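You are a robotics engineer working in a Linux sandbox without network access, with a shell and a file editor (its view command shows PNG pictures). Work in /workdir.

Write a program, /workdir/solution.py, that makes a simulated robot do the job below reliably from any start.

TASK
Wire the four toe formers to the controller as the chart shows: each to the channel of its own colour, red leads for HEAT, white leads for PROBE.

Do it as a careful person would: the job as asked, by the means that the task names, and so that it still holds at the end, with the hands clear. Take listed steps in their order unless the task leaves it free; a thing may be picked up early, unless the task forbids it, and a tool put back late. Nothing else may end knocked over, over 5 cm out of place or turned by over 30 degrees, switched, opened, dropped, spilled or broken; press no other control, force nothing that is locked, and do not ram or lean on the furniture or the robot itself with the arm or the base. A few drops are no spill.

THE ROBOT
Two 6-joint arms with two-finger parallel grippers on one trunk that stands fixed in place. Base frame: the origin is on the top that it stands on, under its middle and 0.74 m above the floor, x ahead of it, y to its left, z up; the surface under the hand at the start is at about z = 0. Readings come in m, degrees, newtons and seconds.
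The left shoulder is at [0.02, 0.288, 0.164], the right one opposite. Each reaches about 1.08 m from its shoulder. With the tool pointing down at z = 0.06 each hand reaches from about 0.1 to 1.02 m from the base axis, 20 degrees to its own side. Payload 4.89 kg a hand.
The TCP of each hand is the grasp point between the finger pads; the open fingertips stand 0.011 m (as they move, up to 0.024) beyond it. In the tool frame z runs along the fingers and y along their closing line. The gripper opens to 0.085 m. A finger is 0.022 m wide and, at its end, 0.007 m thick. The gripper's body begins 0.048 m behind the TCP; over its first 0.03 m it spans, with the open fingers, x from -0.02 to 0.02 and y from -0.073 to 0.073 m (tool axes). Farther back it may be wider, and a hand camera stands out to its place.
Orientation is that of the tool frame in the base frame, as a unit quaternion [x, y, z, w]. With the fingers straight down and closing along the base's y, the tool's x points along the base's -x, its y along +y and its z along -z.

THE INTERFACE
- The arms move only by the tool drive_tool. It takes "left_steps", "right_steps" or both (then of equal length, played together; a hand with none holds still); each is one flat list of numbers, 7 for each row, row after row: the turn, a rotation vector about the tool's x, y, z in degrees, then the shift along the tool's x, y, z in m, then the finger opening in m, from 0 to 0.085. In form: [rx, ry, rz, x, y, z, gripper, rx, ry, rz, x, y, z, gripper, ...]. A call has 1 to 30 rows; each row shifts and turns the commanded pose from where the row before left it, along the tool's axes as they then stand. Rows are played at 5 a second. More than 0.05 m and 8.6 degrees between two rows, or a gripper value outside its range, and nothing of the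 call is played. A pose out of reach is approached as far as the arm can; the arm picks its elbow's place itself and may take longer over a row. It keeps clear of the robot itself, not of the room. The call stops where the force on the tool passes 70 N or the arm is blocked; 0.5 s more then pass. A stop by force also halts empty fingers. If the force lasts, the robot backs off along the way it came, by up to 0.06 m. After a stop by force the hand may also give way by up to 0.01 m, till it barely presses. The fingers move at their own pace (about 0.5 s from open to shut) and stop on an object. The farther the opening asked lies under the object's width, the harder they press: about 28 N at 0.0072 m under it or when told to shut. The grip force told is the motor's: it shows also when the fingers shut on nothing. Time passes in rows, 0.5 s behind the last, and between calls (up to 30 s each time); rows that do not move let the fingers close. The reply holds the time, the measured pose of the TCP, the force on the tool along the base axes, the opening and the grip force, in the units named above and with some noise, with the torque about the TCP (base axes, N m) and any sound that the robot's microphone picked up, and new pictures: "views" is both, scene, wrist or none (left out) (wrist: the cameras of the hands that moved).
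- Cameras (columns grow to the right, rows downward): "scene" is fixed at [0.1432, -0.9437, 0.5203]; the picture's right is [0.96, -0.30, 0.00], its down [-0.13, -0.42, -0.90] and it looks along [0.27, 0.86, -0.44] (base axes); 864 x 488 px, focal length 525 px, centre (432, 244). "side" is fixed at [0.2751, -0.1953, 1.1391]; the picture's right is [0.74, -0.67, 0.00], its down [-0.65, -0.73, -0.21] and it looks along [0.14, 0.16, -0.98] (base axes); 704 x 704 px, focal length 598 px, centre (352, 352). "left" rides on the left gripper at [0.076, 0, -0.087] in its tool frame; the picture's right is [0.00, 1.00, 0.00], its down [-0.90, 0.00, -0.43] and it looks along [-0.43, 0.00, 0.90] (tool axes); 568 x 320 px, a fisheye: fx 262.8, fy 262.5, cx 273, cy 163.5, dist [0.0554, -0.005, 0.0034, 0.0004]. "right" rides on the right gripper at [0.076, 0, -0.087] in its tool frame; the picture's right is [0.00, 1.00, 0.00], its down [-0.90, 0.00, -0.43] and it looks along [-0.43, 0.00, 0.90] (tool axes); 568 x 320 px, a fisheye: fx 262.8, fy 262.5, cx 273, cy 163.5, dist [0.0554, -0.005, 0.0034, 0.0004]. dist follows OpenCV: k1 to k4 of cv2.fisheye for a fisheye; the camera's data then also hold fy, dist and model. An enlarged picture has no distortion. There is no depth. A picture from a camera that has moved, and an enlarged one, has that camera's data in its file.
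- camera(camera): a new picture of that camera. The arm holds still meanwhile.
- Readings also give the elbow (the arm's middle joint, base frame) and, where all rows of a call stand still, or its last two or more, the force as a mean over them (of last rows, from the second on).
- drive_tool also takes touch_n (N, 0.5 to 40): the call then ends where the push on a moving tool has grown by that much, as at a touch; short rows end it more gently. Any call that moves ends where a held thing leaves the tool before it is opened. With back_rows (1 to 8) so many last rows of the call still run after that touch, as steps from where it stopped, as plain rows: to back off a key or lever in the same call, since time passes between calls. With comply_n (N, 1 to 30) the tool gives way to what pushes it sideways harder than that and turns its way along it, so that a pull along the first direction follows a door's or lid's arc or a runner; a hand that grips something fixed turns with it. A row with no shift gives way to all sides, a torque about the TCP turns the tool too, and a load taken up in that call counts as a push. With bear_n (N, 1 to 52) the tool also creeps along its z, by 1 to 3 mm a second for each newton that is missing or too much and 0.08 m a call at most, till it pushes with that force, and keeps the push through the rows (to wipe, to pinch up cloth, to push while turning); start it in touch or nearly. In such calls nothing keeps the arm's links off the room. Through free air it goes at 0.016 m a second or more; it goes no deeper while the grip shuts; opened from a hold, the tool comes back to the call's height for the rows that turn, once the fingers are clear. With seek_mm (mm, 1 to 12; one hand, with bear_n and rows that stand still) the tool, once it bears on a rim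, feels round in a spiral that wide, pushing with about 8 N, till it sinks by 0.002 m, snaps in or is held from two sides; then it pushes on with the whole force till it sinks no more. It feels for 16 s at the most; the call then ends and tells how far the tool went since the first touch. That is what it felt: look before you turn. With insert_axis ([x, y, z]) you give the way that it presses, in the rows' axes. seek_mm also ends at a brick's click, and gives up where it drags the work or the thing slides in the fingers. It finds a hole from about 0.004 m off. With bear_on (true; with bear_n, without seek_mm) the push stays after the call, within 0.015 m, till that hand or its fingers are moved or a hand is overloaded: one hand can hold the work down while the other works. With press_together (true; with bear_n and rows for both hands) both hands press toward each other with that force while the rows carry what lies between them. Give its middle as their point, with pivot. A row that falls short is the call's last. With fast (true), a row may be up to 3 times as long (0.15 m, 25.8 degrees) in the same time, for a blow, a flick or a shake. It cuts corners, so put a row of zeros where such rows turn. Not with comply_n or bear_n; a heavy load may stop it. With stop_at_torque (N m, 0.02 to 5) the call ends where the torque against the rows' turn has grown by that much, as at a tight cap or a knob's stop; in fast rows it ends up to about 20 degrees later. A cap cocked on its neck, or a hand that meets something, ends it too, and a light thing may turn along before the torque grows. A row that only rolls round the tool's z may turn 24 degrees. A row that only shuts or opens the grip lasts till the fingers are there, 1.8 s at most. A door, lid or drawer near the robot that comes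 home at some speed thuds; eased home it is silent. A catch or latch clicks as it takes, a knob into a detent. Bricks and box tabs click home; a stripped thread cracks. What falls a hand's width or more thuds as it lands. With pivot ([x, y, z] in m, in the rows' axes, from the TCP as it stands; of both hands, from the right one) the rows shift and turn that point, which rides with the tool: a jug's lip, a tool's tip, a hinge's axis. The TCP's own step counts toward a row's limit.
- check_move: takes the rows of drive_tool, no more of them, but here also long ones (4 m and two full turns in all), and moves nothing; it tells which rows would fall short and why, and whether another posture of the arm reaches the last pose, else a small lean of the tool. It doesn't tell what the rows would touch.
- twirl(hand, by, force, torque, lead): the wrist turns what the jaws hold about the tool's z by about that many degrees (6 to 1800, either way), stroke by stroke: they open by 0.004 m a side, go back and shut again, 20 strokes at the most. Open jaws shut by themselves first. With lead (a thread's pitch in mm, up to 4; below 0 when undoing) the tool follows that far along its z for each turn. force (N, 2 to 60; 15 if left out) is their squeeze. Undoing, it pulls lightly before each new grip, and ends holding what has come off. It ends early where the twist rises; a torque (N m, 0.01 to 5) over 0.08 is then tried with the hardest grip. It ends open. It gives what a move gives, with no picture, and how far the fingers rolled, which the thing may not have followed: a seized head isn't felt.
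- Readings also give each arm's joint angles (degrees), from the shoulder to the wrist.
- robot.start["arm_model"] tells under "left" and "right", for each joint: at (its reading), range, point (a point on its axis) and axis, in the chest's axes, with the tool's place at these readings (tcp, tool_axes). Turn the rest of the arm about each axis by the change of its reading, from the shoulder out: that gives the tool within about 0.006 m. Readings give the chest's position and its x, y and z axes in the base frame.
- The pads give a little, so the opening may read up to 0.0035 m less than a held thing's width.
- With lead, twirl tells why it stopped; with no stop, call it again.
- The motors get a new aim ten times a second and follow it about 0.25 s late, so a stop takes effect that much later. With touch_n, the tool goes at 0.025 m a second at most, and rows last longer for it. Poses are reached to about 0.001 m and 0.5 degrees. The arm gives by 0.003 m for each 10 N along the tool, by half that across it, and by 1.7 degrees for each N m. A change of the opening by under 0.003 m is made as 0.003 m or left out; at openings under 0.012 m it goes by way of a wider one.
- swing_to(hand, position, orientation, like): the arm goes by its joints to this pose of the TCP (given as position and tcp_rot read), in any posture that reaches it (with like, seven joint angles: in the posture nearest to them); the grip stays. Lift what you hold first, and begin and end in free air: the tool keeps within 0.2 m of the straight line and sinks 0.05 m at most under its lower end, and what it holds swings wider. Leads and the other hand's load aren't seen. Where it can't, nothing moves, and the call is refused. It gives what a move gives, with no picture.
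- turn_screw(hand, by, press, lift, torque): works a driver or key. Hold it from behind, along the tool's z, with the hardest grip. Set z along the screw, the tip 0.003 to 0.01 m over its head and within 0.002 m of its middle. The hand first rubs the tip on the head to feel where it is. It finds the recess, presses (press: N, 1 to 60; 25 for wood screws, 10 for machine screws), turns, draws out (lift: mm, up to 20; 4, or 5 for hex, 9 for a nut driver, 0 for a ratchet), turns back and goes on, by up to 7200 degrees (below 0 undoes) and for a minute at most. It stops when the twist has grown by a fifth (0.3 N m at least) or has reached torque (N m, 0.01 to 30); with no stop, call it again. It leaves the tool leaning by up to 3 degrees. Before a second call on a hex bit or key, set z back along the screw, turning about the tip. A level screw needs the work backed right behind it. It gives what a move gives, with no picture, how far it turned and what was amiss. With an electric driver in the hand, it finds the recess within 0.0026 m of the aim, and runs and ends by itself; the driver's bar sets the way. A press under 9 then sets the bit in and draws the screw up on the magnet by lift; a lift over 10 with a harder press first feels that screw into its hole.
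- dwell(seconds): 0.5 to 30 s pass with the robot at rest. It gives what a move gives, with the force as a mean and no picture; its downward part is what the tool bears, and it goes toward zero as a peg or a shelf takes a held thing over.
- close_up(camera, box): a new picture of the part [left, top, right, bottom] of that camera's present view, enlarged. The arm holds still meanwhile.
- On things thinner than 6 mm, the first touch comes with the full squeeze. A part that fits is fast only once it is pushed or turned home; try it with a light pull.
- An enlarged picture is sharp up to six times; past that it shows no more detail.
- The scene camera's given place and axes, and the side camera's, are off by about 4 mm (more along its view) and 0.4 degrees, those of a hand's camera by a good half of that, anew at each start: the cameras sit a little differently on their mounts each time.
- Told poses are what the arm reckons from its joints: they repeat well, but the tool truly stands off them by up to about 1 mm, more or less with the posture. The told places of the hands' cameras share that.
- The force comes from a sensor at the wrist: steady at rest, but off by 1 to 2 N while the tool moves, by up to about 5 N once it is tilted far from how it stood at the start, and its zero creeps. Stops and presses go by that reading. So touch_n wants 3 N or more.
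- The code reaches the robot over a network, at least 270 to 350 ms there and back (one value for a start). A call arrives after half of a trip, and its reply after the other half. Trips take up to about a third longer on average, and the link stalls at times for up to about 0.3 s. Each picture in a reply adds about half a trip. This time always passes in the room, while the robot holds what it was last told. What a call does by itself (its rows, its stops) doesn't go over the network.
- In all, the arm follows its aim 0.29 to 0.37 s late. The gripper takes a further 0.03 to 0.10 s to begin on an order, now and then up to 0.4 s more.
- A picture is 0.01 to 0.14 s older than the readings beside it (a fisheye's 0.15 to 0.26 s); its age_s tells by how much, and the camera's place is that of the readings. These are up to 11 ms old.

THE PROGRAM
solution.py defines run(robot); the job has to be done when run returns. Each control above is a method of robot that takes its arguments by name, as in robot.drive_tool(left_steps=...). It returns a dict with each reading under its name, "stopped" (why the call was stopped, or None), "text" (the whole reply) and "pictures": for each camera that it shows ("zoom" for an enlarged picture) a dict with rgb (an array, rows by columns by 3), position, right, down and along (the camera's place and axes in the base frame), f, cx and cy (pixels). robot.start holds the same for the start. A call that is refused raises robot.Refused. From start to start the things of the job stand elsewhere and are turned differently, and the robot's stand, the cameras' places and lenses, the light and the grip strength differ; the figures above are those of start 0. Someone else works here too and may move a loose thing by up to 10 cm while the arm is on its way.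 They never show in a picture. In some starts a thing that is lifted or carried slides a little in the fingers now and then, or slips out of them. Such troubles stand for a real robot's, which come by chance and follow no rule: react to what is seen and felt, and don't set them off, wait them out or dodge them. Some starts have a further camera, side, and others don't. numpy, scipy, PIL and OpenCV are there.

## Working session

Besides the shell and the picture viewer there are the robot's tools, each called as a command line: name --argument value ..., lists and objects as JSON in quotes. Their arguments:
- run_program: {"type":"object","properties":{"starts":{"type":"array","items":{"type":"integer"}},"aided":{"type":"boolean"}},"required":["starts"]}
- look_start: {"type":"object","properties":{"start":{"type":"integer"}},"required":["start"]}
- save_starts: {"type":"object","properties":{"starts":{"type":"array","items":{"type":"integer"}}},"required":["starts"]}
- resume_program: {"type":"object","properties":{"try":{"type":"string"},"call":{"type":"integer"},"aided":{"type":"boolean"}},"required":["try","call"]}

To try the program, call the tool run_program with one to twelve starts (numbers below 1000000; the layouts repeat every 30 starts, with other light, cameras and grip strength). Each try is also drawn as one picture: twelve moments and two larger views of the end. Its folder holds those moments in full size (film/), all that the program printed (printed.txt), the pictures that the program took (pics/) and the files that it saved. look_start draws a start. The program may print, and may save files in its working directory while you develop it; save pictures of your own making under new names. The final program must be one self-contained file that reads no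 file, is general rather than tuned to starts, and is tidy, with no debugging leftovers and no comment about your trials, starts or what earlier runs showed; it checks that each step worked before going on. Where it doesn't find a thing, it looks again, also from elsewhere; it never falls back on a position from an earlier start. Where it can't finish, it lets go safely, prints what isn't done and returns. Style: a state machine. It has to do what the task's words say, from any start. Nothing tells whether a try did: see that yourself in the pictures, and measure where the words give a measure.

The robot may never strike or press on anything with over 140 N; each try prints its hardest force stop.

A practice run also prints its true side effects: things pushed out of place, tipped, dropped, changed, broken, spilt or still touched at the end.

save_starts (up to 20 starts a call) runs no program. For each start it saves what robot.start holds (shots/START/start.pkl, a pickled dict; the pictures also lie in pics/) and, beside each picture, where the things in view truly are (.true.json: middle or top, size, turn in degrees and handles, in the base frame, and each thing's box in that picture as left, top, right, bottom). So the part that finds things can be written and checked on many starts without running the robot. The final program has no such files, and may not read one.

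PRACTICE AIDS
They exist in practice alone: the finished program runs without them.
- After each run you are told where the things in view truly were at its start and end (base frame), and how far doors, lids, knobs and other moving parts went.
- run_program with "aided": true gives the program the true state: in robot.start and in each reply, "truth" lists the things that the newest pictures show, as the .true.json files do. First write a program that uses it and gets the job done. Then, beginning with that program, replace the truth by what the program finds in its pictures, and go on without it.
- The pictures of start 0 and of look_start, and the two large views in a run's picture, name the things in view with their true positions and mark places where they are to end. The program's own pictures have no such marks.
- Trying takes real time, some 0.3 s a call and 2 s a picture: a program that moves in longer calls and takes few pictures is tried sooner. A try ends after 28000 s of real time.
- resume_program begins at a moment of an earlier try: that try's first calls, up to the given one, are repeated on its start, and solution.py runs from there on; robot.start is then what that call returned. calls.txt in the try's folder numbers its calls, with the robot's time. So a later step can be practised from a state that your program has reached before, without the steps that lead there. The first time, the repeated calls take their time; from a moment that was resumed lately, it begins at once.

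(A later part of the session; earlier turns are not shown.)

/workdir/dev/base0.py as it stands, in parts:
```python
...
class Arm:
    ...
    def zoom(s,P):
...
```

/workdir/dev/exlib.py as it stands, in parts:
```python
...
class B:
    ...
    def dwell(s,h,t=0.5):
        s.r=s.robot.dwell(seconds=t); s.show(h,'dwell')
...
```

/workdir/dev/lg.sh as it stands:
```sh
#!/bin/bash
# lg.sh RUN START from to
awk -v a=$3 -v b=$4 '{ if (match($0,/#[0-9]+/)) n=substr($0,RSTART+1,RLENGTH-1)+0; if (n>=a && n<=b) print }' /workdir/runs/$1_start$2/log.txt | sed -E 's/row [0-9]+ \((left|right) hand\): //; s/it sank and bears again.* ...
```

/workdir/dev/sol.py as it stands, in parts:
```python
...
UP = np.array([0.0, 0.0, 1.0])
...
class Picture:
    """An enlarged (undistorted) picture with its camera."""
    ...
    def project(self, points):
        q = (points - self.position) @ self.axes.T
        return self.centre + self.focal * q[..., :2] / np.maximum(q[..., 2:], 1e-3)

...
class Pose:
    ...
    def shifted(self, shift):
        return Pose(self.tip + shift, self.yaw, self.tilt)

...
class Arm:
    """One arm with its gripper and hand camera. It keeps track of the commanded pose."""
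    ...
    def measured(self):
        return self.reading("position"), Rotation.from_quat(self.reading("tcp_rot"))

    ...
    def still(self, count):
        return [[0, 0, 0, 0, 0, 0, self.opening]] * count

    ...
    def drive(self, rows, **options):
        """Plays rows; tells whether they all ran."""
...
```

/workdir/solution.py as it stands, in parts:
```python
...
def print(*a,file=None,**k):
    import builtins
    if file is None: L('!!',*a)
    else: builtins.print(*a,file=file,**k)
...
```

```bash
cd /workdir; cat > dev/st.sh <<'E'
#!/bin/bash
# st.sh RUN START from to : step overview
awk -v a=$3 -v b=$4 '/^[A-Z_]+ #/{st=$2; n=substr($2,2)+0} /^(  ->|!!|VERIFY|PUT_DOWN|  held dip -?[0-9][0-9])/{if(n>=a&&n<=b)print st,$0}' /workdir/runs/$1_start$2/log.txt | sed -e 's/   ->//' -e 's/!! A [a-z]* plug/!!/' -e 's/, so its cable is taken//' | cut -c1-90
E
chmod +x dev/st.sh; dev/st.sh 024 14 68 480; python3 dev/sh.py -s 310 -c 3 024:14:b72,b89,b106,b131,b152,b171,b200,b221,b260,b277,b300,b365
```

```text
#68 VERIFY #68 t162
#72 aside white (79,47) -17 0.96 curl 177 mate (33,61) d0.1
#89 aside red (186,62) -23 0.89 curl 179 mate (141,79) d0.2
#107 aside white (313,61) -6 0.99 curl 176 mate (265,67) d0.3
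#124 green HEAT 1st (-21,271) 122 0.78 curl -93 mate (-109,323) d4.7
#131 green HEAT 1st (-109,323) -136 0.85 curl 92 mate (-21,271) d5.8
#133 green HEAT 1st (-21,271) 122 0.78 curl -93 mate (-109,323) d9.7
#133 !! is hemmed in.
#150 green PROBE 1st (-133,74) -26 0.89 curl 70 mate (-156,349) d0.1
#169 green PROBE 2nd (91,173) -79 0.91 curl -96 mate (287,5) d1.1
#186 green HEAT 1st (-208,209) 116 0.81 curl 7 single d3.6
#190 green HEAT 1st (-213,94) 133 0.75 curl 23 single d3.9
#196 green HEAT 1st (-119,210) 104 0.74 curl 209 mate (-129,186) d4.6
#198 green HEAT 1st (-129,186) 132 0.62 curl -205 mate (-119,210) d7.5
#202 green HEAT 1st (-208,209) 116 0.81 curl 7 single d8.6
#202 !! is hemmed in.
#222 green HEAT 1st (-40,146) 34 0.77 curl 298 mate (-81,133) d0.0
#234   held dip 14 shift -1.0
#234   held dip 12 shift -1.8
#234   held dip 12 shift -2.5
#234   held dip 10 shift -3.3
#234 !! did not snap into its socket of green HEAT.
#265 green HEAT 1st (-114,282) 116 0.84 curl 214 mate (9,318) d2.8
#272 green HEAT 1st (9,318) 151 0.80 curl -215 mate (-114,282) d4.0
#279 green HEAT 1st (-114,282) 116 0.84 curl 214 mate (9,318) d7.8
#279 !! is hemmed in.
#302 green HEAT 1st (9,318) 151 0.80 curl -215 mate (-114,282) d9.0
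#302 !! is hemmed in.
#319 green HEAT 1st (-60,221) 45 0.72 curl 225 mate (-76,141) d0.1
#338 green HEAT 2nd (163,128) -6 0.87 curl -147 mate (319,5) d2.1
#357 yellow HEAT 1st (42,88) 140 0.93 curl 183 mate (84,83) d3.4
#362 yellow HEAT 1st (84,83) 155 0.86 curl -185 mate (42,88) d4.6
#367 yellow HEAT 1st (42,88) 140 0.93 curl 183 mate (84,83) d8.4
#367 !! is hemmed in.
#367 yellow HEAT 1st (84,83) 155 0.86 curl -185 mate (42,88) d9.6
#367 !! is hemmed in.
#367 yellow HEAT 1st (42,88) 140 0.93 curl 183 mate (84,83) d10.9
#372 yellow HEAT 1st (84,83) 155 0.86 curl -185 mate (42,88) d12.1
#377 yellow PROBE 1st (-182,210) 165 0.85 curl 176 mate (-117,206) d3.2
#384 yellow PROBE 1st (-117,206) 157 0.78 curl -179 mate (-182,210) d4.1
#391 yellow PROBE 1st (-182,210) 165 0.85 curl 176 mate (-117,206) d8.2
#391 !! is hemmed in.
#408 yellow PROBE 1st (-74,181) 154 0.89 curl 208 mate (-78,131) d3.1
#415 yellow PROBE 1st (-78,131) -175 0.76 curl -213 mate (-74,181) d4.1
#418 !! could not be taken.
#428 yellow PROBE 1st (-77,132) -177 0.77 curl -214 mate (-75,181) d6.6
#449 yellow PROBE 2nd (27,152) -101 0.92 curl -89 mate (181,4) d2.6
#466 yellow HEAT 1st (44,87) 137 0.90 curl 129 mate (94,74) d4.9
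#471 yellow HEAT 1st (94,74) 143 0.86 curl -415 mate (44,87) d6.8
#474 !! could not be taken.
```

View /workdir/v/a.png

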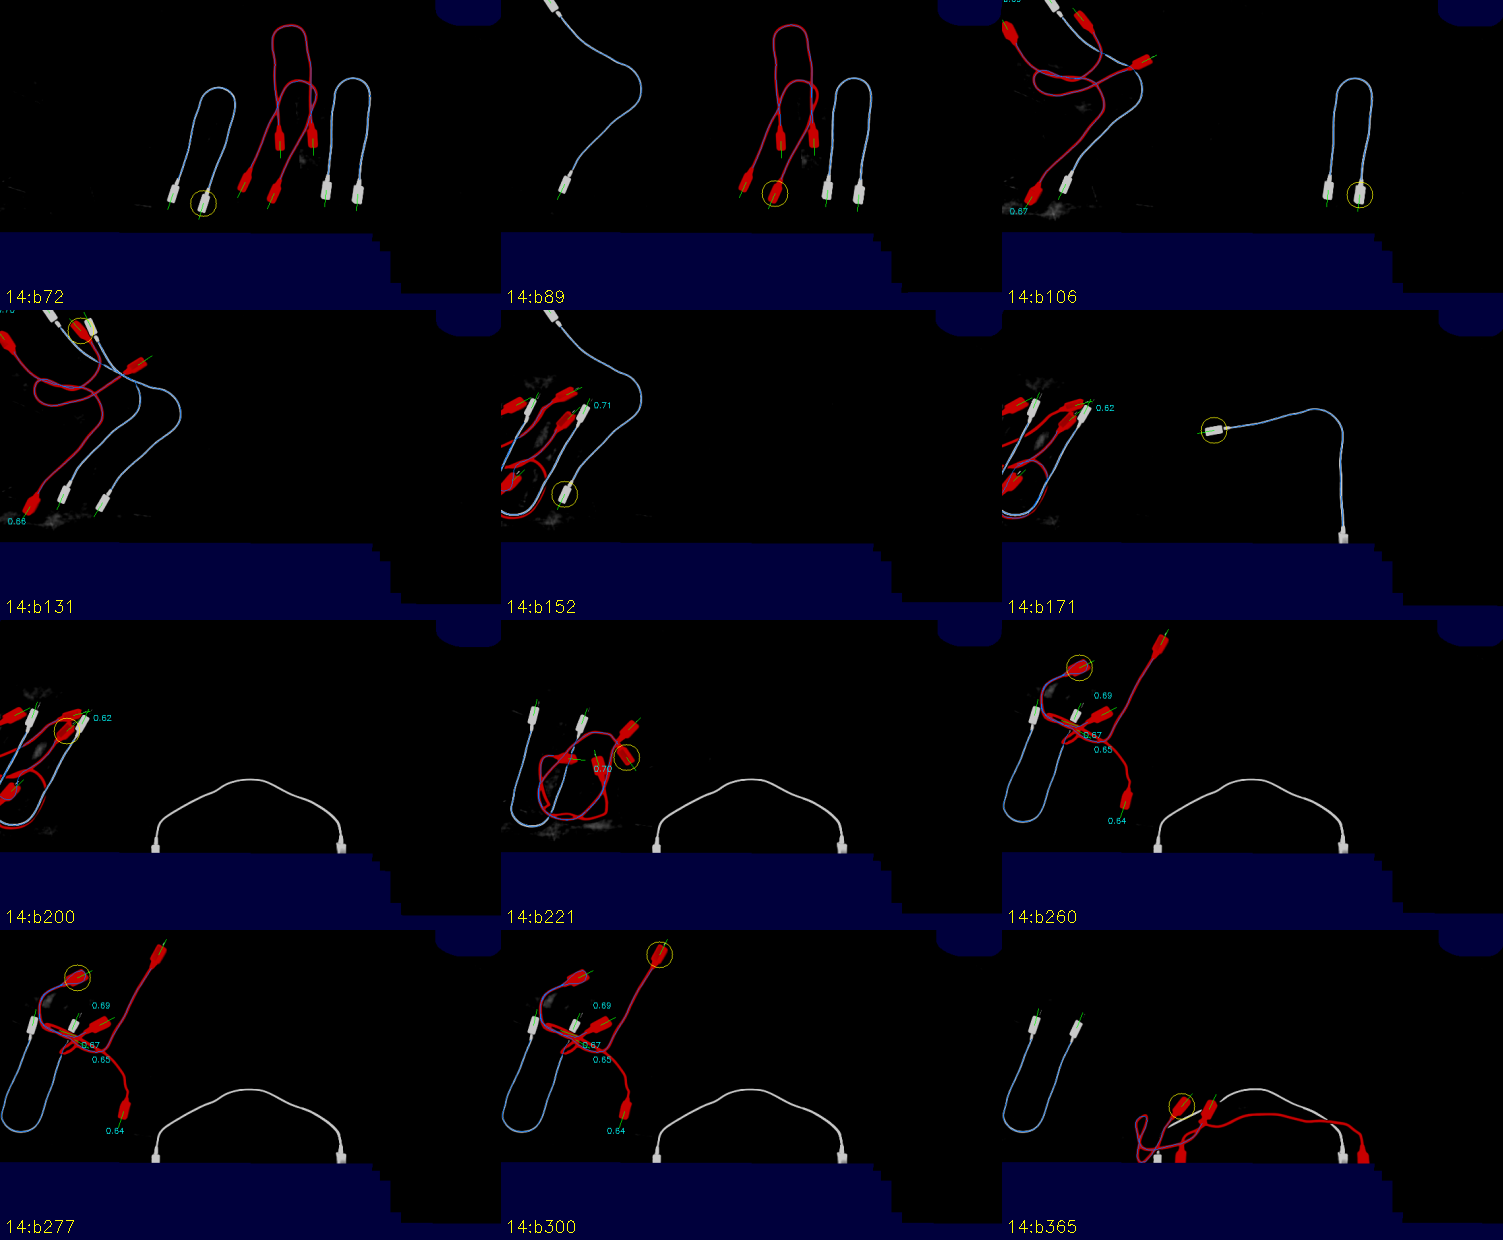

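```bash
cd /workdir; dev/lg.sh 024 14 89 100 | cut -c1-90; python3 - <<'E'
import re,glob,numpy as np
out=[]
for d in sorted(glob.glob('runs/024_start*')):
    L=open(d+'/log.txt').read().split('\n'); fz=lambda l:float(re.search(r'F\[(.*?)\]',l).group(1).split()[2]); r=[]
    for i,l in enumerate(L):
        if l.startswith('INSPECT') and 'F[' in L[i+1]: f0=fz(L[i+1])
        if l.startswith('HOIST') and 'F[' in L[i+1]: r.append(round(fz(L[i+1])-f0,1))
    print(d[-7:],r)
E
cat dev/sol.py > solution.py; cat >> solution.py <<'E'

def run(robot):
    np.set_printoptions(precision=3,suppress=True)
    arm=Arm.__new__(Arm); arm.robot,arm.name,arm.reply,arm.side=robot,'left',robot.start,1
    arm.position,arm.rotation=arm.measured(); arm.opening=0.0
    cam=robot.camera(camera='scene')['pictures']['scene']
    uv=Picture(cam).project(arm.tip*[1,1,0]+[0,0,0.22]); h=150
    box=[int(np.clip(uv[0]-h,0,864-2*h)),int(np.clip(uv[1]-h,0,488-2*h))]; box+=[box[0]+2*h,box[1]+2*h]
    def snap(t):
        r=robot.dwell(seconds=1.5); print(t,r['left_contact_force']); robot.close_up(camera='scene',box=box)
    snap('top'); robot.camera(camera='left')
    p=arm.pose
    for amp in (0.045,0.09,0.14):
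        rows=arm.rows([p.shifted(amp*UP),p]*4,0.149)
        arm.drive(rows+arm.still(2),fast=True); snap(amp)
E
```

```text
CHOOSE #89 t212
  -> aside red (186,62) -23 0.89 curl 179 mate (141,79) d0.2
INSPECT #89 t212
   #90 l n7  tip[478.7  77.6 225.1] F[-0.2 -0.7  0.2] w26.0 
  grasp [409.1 104.3] -24 along -4 0.026 12.0 z4.5   1.00
TAKE #92 t218
   #93 l n7  tip[405.1 107.2  21.8] F[-0.5 -0.2  0.1] w26.0 
   #94 l n7 touch tip[405.  107.1   3. ] F[-0.6 -0.3  0.8] w26.0 the force on the tool cha
   #95 l n3  tip[405.2 107.1   4. ] F[-0.6 -0.6  0.2] w26.0 
   #96 l n2  tip[405.1 107.1   4. ] F[-0.5 -0.5  0.1] w14.1 
HOIST #96 t227
   #97 l n24  tip[311.9 107.8 439.9] F[-0.3 -0.7 -2. ] w14.1 
LAY_ASIDE #97 t233
   #98 l n16  tip[ 204.9 -200.8  438.9] F[ 0.2 -0.1 -1.2] w14.1 
   #99 l n24  tip[ 404.  -258.8   63.4] F[-0.4 -0.4 -0.5] w14.1 
   #100 l n1  tip[ 404.2 -259.3   33.7] F[ 0.  -0.3  0.3] w14.1 
start10 [-0.9, -0.3, -0.8, -0.5, -0.6, -1.0, -1.4, -0.7, -0.2, -0.6, -0.9, 0.0, -0.5]
start11 [-0.2, -0.6, -1.6, -1.4, -1.2, -1.1, -1.8, -0.6, -1.3, -1.1, -0.5, -0.6, -0.5, -0.3]
start13 [-0.1, 0.2, 0.3, -0.7, -0.7, -0.2, -0.1, -0.6, -0.7, -0.7, -0.8, -0.3, 0.4, 0.2]
start14 [-1.2, -0.8, -1.1, -1.5, -2.2, -0.7, -1.2, -1.1, -0.7, -1.7, -1.4, -1.7, -1.1, -0.9, -1.2, -1.5, -0.9, -0.7, -0.9, -0.9]
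start15 [-1.3, -0.8, -0.5, -0.1, -0.3, -0.2, -0.2, -1.0, 0.2, -0.6, -0.9, -1.3, -0.5, -0.9, -1.2, -2.0, -0.2]
start17 [-0.9, 0.4, -1.0, -0.7, -0.8, -0.8, -0.7, -1.3, -0.7, -1.4, -0.5, 0.0, -0.9, -0.4, -0.1, 0.1]
_start5 [-0.6, -0.3, -1.1, -0.8, -1.1, -0.6, -0.9, -0.1, -0.6, -0.6, -0.6, 0.5, -0.6]
_start6 [-0.8, -1.0, -1.3, -0.5, -0.6, -0.7, -0.4, -1.2, -0.3, -0.2, -1.2, -0.5, -0.1, -0.6, -1.0, -0.7, -0.8]
_start8 [-0.5, -1.2, -1.5, 0.4, 0.3, -0.5, 0.3, -0.2, 0.1, -1.0, -0.2, -1.0, -0.7, -1.0]
_start9 [-1.0, -0.6, -1.8, -1.4, -1.0, -0.6, -0.1, -0.9, -0.9, -1.5, -0.7, -0.1, -0.7, -0.5, -0.1, -0.4, -0.7]
```

resume_program --try "024_start14" --call 97

```text
start 14: the program ran to its end; ended at 255 s after 13 calls; force stops 0; side effects: tf heat36 lead a is still touched; picture: runs/025_start14/film.png
truly, at the start (base frame, m): red heater lead middle [0.221, 0.135, 0.004]; red heater plug middle [0.323, 0.165, 0.008], turned -87.0 degrees; red heater plug middle [0.326, 0.115, 0.008], turned -87.0 degrees; white probe lead middle [0.29, -0.381, 0.003]; white probe plug middle [0.371, -0.309, 0.007], turned -61.0 degrees; white probe plug middle [0.394, -0.351, 0.007], turned -61.0 degrees; red heater lead middle [0.303, 0.127, 0.003]; red heater plug middle [0.406, 0.106, 0.007], turned -114.0 degrees; red heater plug middle [0.389, 0.061, 0.007], turned -115.0 degrees; white probe lead middle [0.295, -0.151, 0.003]; white probe plug middle [0.401, -0.127, 0.007], turned -90.0 degrees; white probe plug middle [0.401, -0.175, 0.007], turned -90.0 degrees; red heater lead middle [0.369, -0.456, 0.003]; red heater plug middle [0.474, -0.436, 0.007], turned -92.0 degrees; red heater plug middle [0.471, -0.484, 0.007], turned -92.0 degrees; white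 probe lead middle [0.302, 0.223, 0.003]
truly, at the end (base frame, m): red heater lead middle [0.259, 0.086, 0.161]; red heater plug middle [0.218, 0.109, 0.154], turned 72.0 degrees; red heater plug middle [0.304, 0.129, 0.02], turned -115.0 degrees; white probe lead middle [0.399, -0.7, 0.003]; white probe plug middle [0.271, -0.621, 0.007], turned 53.0 degrees; white probe plug middle [0.536, -0.639, 0.008], turned -65.0 degrees; red heater lead middle [0.259, 0.092, 0.29]; red heater plug middle [0.314, 0.107, 0.443], turned -90.0 degrees; red heater plug middle [0.254, 0.052, 0.108], turned 102.0 degrees; white probe lead middle [0.403, -0.67, 0.003]; white probe plug middle [0.266, -0.6, 0.007], turned 56.0 degrees; white probe plug middle [0.534, -0.593, 0.008], turned -50.0 degrees; red heater lead middle [0.369, -0.456, 0.003]; red heater plug middle [0.474, -0.436, 0.007], turned -92.0 degrees; red heater plug middle [0.471, -0.484, 0.007], turned -92.0 degrees; white probe lead middle [0.302, 0.223, 0.003]
top [-0.1, -0.7, -2.1]
0.045 [-0.2, -0.8, -0.1]
0.09 [0.0, -0.6, -0.3]
0.14 [-0.1, -1.0, -0.5]
```

```bash
cd /workdir; d=$(ls -d runs/025*); ls $d/pics; python3 - <<'E'
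import cv2,glob,numpy as np
d=glob.glob('runs/025*')[0]; fs=sorted(glob.glob(d+'/pics/*zoom.png'))[-4:]
ims=[cv2.imread(f) for f in fs]; ims=[cv2.resize(i,(int(i.shape[1]*480/i.shape[0]),480)) for i in ims]
cv2.imwrite('v/a.png',np.hstack(ims))
E
```

```text
127_scene.json
127_scene.png
129_zoom.json
129_zoom.png
130_left.json
130_left.png
133_zoom.json
133_zoom.png
137_zoom.json
137_zoom.png
140_zoom.json
140_zoom.png
```

View /workdir/v/a.png

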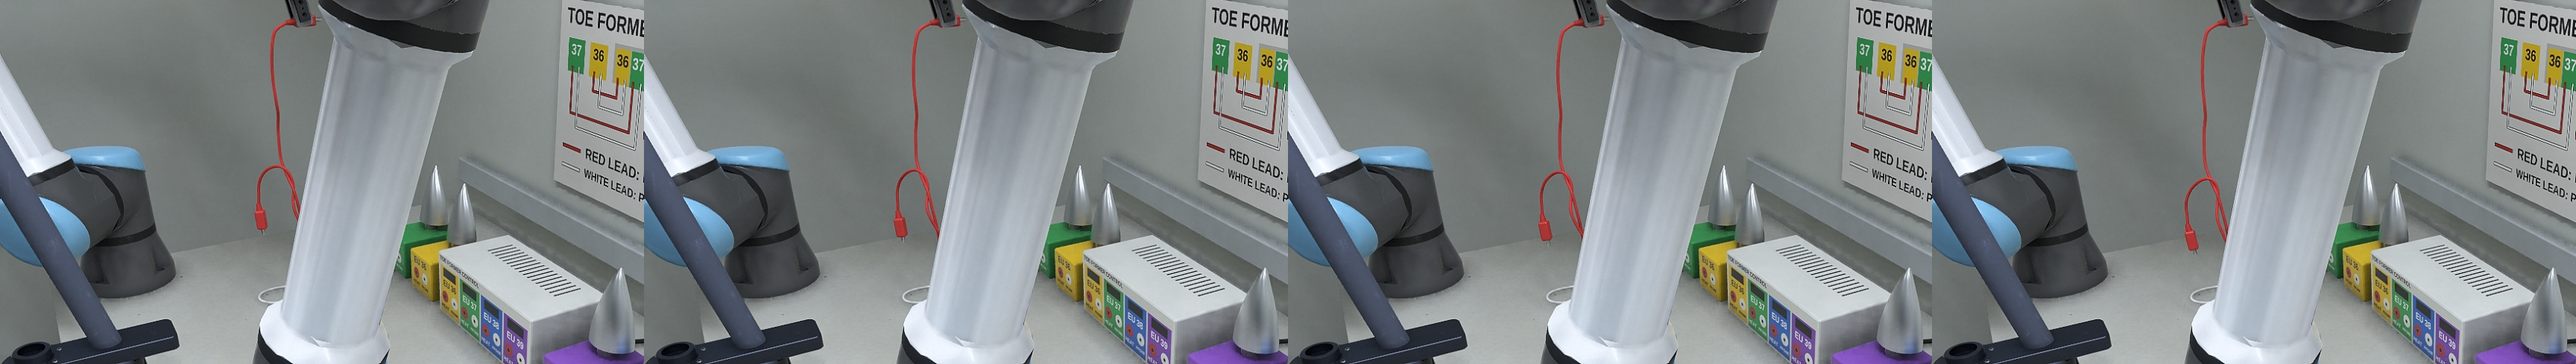

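```bash
cd /workdir; dev/st.sh 024 17 285 400; dev/lg.sh 024 17 291 297 | cut -c1-120;  dev/lg.sh 024 17 306 309 | cut -c1-120; dev/lg.sh 024 17 319 325 | cut -c1-120; python3 dev/sh.py -s 310 -c 6 024:17:b290,z292,z305,z320 024:10:z259,b345,z346,z360 024:11:z347 024:15:z316,z347 024:6:z218
```

```text
#293 blue PROBE 1st (467,-73) -36 0.85 curl 81 mate (453,167) d0.5
#296 !! could not be taken.
#305 blue PROBE 1st (504,-69) -32 0.90 curl 68 mate (502,191) d1.2
#308 !! could not be taken.
#319 blue PROBE 1st (453,-65) -46 0.80 curl 91 mate (453,167) d0.5
#321 blue PROBE 1st (487,-53) -41 0.89 curl 78 mate (502,191) d1.5
#324 !! could not be taken.
#335 blue PROBE 1st (439,-40) -58 0.90 curl 104 mate (454,167) d0.4
#338 !! could not be taken.
#349 blue PROBE 1st (474,-39) -49 0.93 curl 83 mate (502,192) d2.1
#352 !! could not be taken.
#363 blue PROBE 1st (427,-17) -67 0.90 curl 112 mate (453,167) d0.4
#366 !! could not be taken.
#377 blue PROBE 1st (461,-23) -57 0.91 curl 94 mate (502,192) d1.2
#380 !! could not be taken.
#391 blue PROBE 1st (418,2) -72 0.87 curl 116 mate (453,167) d0.4
#393 blue PROBE 1st (451,-1) -63 0.81 curl 101 mate (502,192) d2.6
   #291 r n9  tip[ 368.  -328.1  395.2] F[ 0.1 -1.3 -0.3] w85.2 
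CHOOSE #293 t644
  -> blue PROBE 1st (467,-73) -36 0.85 curl 81 mate (453,167) d0.5
INSPECT #293 t644
   #294 r n10  tip[ 601.6 -499.6  227.8] F[-0.2 -1.  -0.2] w26.0 
  grasp [ 536.9 -543.7] 35 along -4 0.022 -4.0 z3.0   1.00
TAKE #296 t650
   #297 r n6  tip[ 535.6 -545.9   24.3] F[-0.6 -2.  -0.7] w22.0 
   #306 r n10  tip[ 599.9 -543.1  228. ] F[-0.4 -0.8 -0.4] w26.4 
  grasp [ 534.  -580.9] 33 along -1 0.022 12.0 z4.5 entry [ -1. -18.] 1.00
TAKE #308 t676
   #309 r n6  tip[ 542.2 -597.1   42.3] F[-1.2 -1.  -0.2] w0.0 
CHOOSE #319 t699
  -> blue PROBE 1st (453,-65) -46 0.80 curl 91 mate (453,167) d0.5
INSPECT #319 t699
   #320 r n9  tip[ 584.5 -476.6  225.8] F[-0.4 -1.2  0.1] w25.6 
CHOOSE #321 t704
  -> blue PROBE 1st (487,-53) -41 0.89 curl 78 mate (502,191) d1.5
INSPECT #321 t704
   #322 r n3  tip[ 576.1 -514.7  226.3] F[ 0.6 -0.9  0.1] w25.6 
  grasp [ 517.5 -562.8] 44 along -7 0.022 12.0 z8.0 entry [ -7. -18.] 1.00
TAKE #324 t706
   #325 r n6  tip[ 524.6 -580.4   40.8] F[-1.  -0.6  0.3] w0.0 
```

View /workdir/v/a.png

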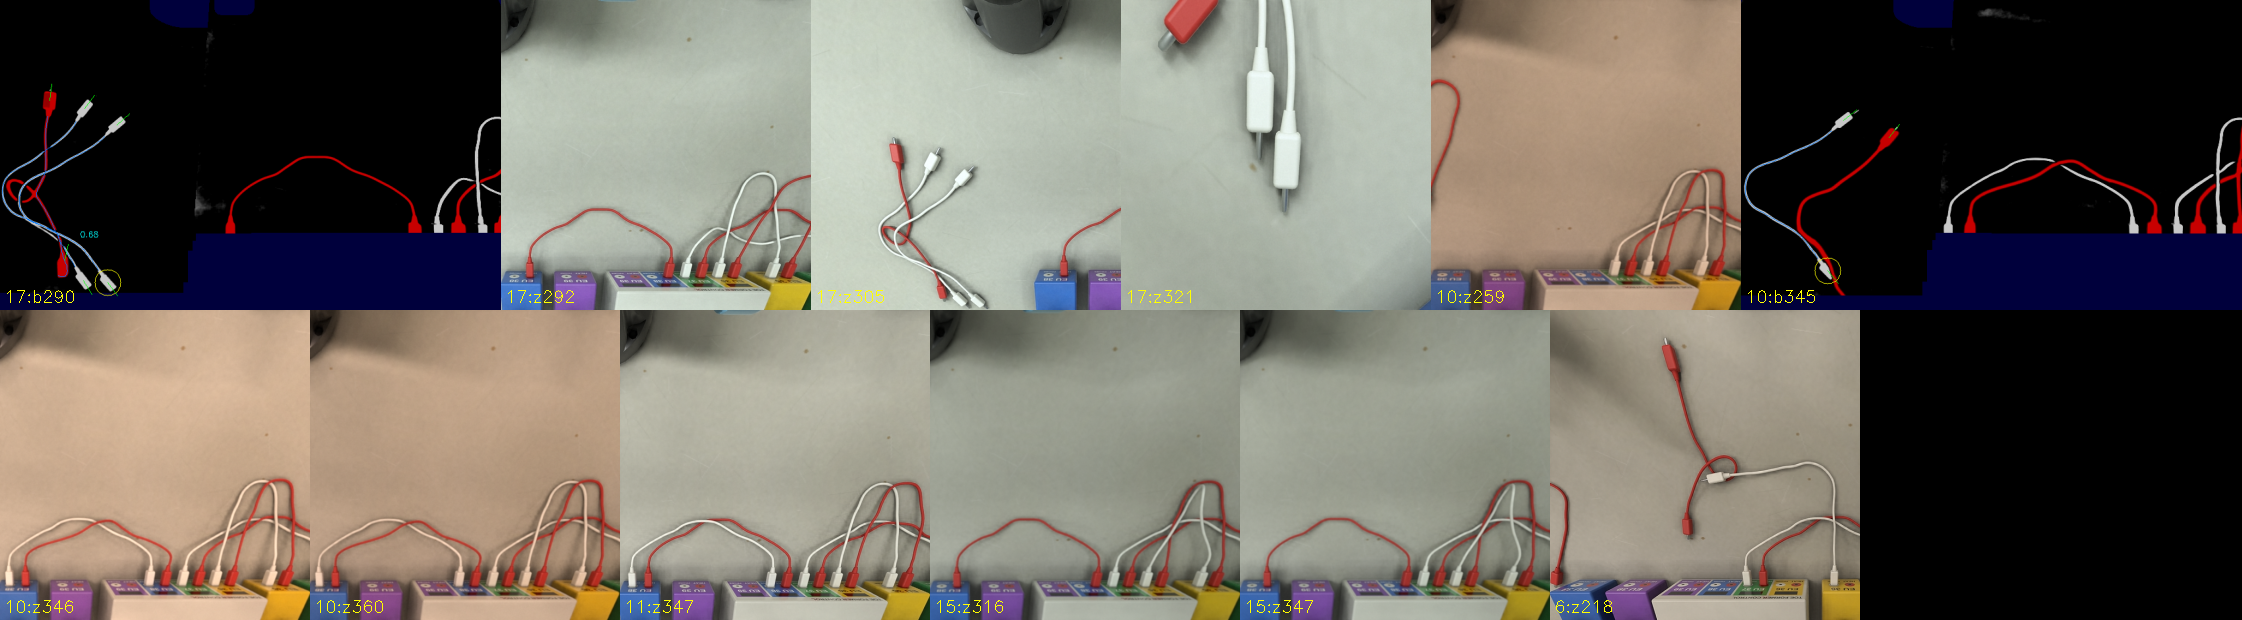

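```bash
cd /workdir; ls; wc -l src/*.py; cat src/a_head.py; cat src/b_geom.py
```

```text
__pycache__
dev
pics
runs
shots
solution.py
src
src_v1
src_v2
src_v3
src_v4a
start0
v
   54 src/a_head.py
   85 src/b_geom.py
   74 src/c_calib.py
  115 src/d_panel.py
  279 src/e_bench.py
  238 src/f_arm.py
   89 src/g_plan.py
  459 src/h_job.py
 1393 total
"""Wires four toe formers to the controller channels of their own colours.

Red leads join the HEAT sockets, white leads the PROBE sockets. The hand cameras find
the sockets, the plugs and the run of each lead; a state machine then takes the plugs
one by one from the bench to their sockets. Lengths are in m, angles in degrees.
"""
import itertools
from dataclasses import astuple, dataclass
from enum import Enum, auto
from functools import cached_property

import cv2
import numpy as np
from scipy.ndimage import map_coordinates
from scipy.spatial.transform import Rotation

UP = np.array([0.0, 0.0, 1.0])
FORMERS = 4
KINDS = ("red", "white")
SOCKET_NAME = {"red": "HEAT", "white": "PROBE"}

# Plugs and leads.
BODY_LENGTH, BODY_WIDTH, PLUG_TOP, BOOT_LENGTH = 0.028, 0.014, 0.014, 0.010
PIN_LENGTH = {"red": 0.010, "white": 0.014}
CABLE_LENGTH, CABLE_WIDTH = 0.33, 0.0025    # the width as the squeezing pads read it
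SINGLE_COST = 10.0      # of leaving a plug without a mate, in the units of Bench.trace
UNTRACED_COST = 23.0    # of pairing two plugs whose cable cannot be followed all the way

# Controller and formers.
SOCKET_HEIGHT, SOCKET_PITCH, SEAT_DEPTH = 0.035, 0.030, 0.002
HOLE_RADIUS = {"red": 0.0030, "white": 0.0020}

# Gripper: the pads' size, and how far they reach past the TCP when nearly shut.
PAD_HALF_WIDTH, PAD_THICKNESS, PAD_LENGTH, PAD_REACH = 0.011, 0.007, 0.037, 0.0236

# Handling. Heights are those of the fingertips.
WORK_TILT = 12.0        # keeps the gripper's body off the controller while a plug goes in
LEAST_TILT = 5.0        # does so too if the plug is held far back, and reaches nearer to the arm's base
BENCH_HEIGHT = 0.0022   # just clear of the bench
CABLE_HEIGHT = 0.0057   # just clear of a cable that lies on it
PLUG_HEIGHT = 0.0164    # just clear of a plug that lies on it
CARRY_HEIGHT = 0.065    # a carried plug passes over those already plugged in
FREE_HEIGHT = 0.21      # above the formers, and beyond the reach of any finished lead
HOIST_HEIGHT = 0.44     # a lead that is held by one plug hangs free of everything
PUSHES = ((30.0, 2.0), (34.0, 7.0), (34.0, -2.0), (34.0, 3.0))      # force, and how far the plug is pitched up
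CROSS_REACH = 0.20      # how far a raised hand can go past the middle before it meets the parked arm
CLOSE_EYE, SURVEY_EYE = 0.337, 0.505

# Planning. Places are given as (depth, across) from the middle of the row of sockets.
LAY_BY = {1: (-0.085, -0.13), -1: (0.08, -0.51)}    # where each arm lays leads aside: the bench is longer on the right
WORK_AREA = (-0.03, 0.29)   # from and to how far outward the bench must be bare while a side is wired
LAY_LENGTH = 0.20           # how far the hand travels while it lays a hanging lead out
MAX_TROUBLES = 5            # with one plug, before it is left where it is
MAX_SETBACKS = 14           # with one link, before the other work goes first


# ---------------------------------------------------------------- geometry

def heading_axes(yaw):
    """The level unit vectors along and to the left of a heading."""
    c, s = np.cos(np.radians(yaw)), np.sin(np.radians(yaw))
    return np.array([c, s, 0.0]), np.array([-s, c, 0.0])


def yaw_of(vector):
    return float(np.degrees(np.arctan2(vector[1], vector[0])))


def wrap(angle):
    return (angle + 180.0) % 360.0 - 180.0


def at_height(point, z):
    return np.array([point[0], point[1], z])


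def gap(a, b):
    """The distance between points as seen from above."""
    return np.linalg.norm(a[..., :2] - b[..., :2], axis=-1)


def outside(point, centre, radius):
    """A point, pushed outward if it lies within an upright cylinder."""
    return point + at_height(point - centre, 0) * max(0.0, radius / gap(point, centre) - 1)


def ramp(value, full):
    """Rises from 0 to 1 while the value goes from 0 to `full`."""
    return np.clip(value / full, 0, 1)


def lattice(*axes):
    """All combinations of the given coordinates, one point to a row."""
    return np.stack(np.meshgrid(*axes, indexing="ij"), -1).reshape(-1, len(axes))


def span(low, high, step):
    return np.linspace(low, high, int(round((high - low) / step)) + 1)


def tool_rotation(yaw=0.0, tilt=0.0):
    """Fingers down, camera behind them; `tilt` swings the fingertips towards the heading."""
    return Rotation.from_euler("ZY", [yaw, -tilt], degrees=True) * Rotation.from_quat([0, 1, 0, 0])


def sample(image, uv):
    """Values of a one-channel image at (column, row) positions."""
    return map_coordinates(image, [uv[..., 1], uv[..., 0]], order=1, mode="nearest")


def blur(image, sigma):
    return cv2.GaussianBlur(image, (0, 0), sigma)


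class Picture:
    """An enlarged (undistorted) picture with its camera."""

    def __init__(self, data, shift=0.0):
        self.rgb = data["rgb"].astype(np.float32) + 4.0
        self.position = np.array(data["position"], float) + shift
        self.axes = np.array([data["right"], data["down"], data["along"]], float)
        self.focal, self.centre = data["f"], np.array([data["cx"], data["cy"]]) - 0.5

    def project(self, points):
        q = (points - self.position) @ self.axes.T
        return self.centre + self.focal * q[..., :2] / np.maximum(q[..., 2:], 1e-3)

    def warp(self, points):
        """The colours at a grid of points, and which of them lie within the picture."""
        uv = self.project(points).astype(np.float32)
        inside = np.all((uv >= 1) & (uv <= np.array(self.rgb.shape[1::-1]) - 2), axis=-1)
        return cv2.remap(self.rgb, uv[..., 0], uv[..., 1], cv2.INTER_LINEAR,
                         borderMode=cv2.BORDER_REPLICATE), inside


def redness(rgb):
    """About 1 on red plastic and 0 on all other colours here."""
    ratio = np.log(rgb[..., 0] / np.maximum(rgb[..., 1], rgb[..., 2]))
    return np.clip((ratio - 0.25) / 0.5, 0, 1)
```

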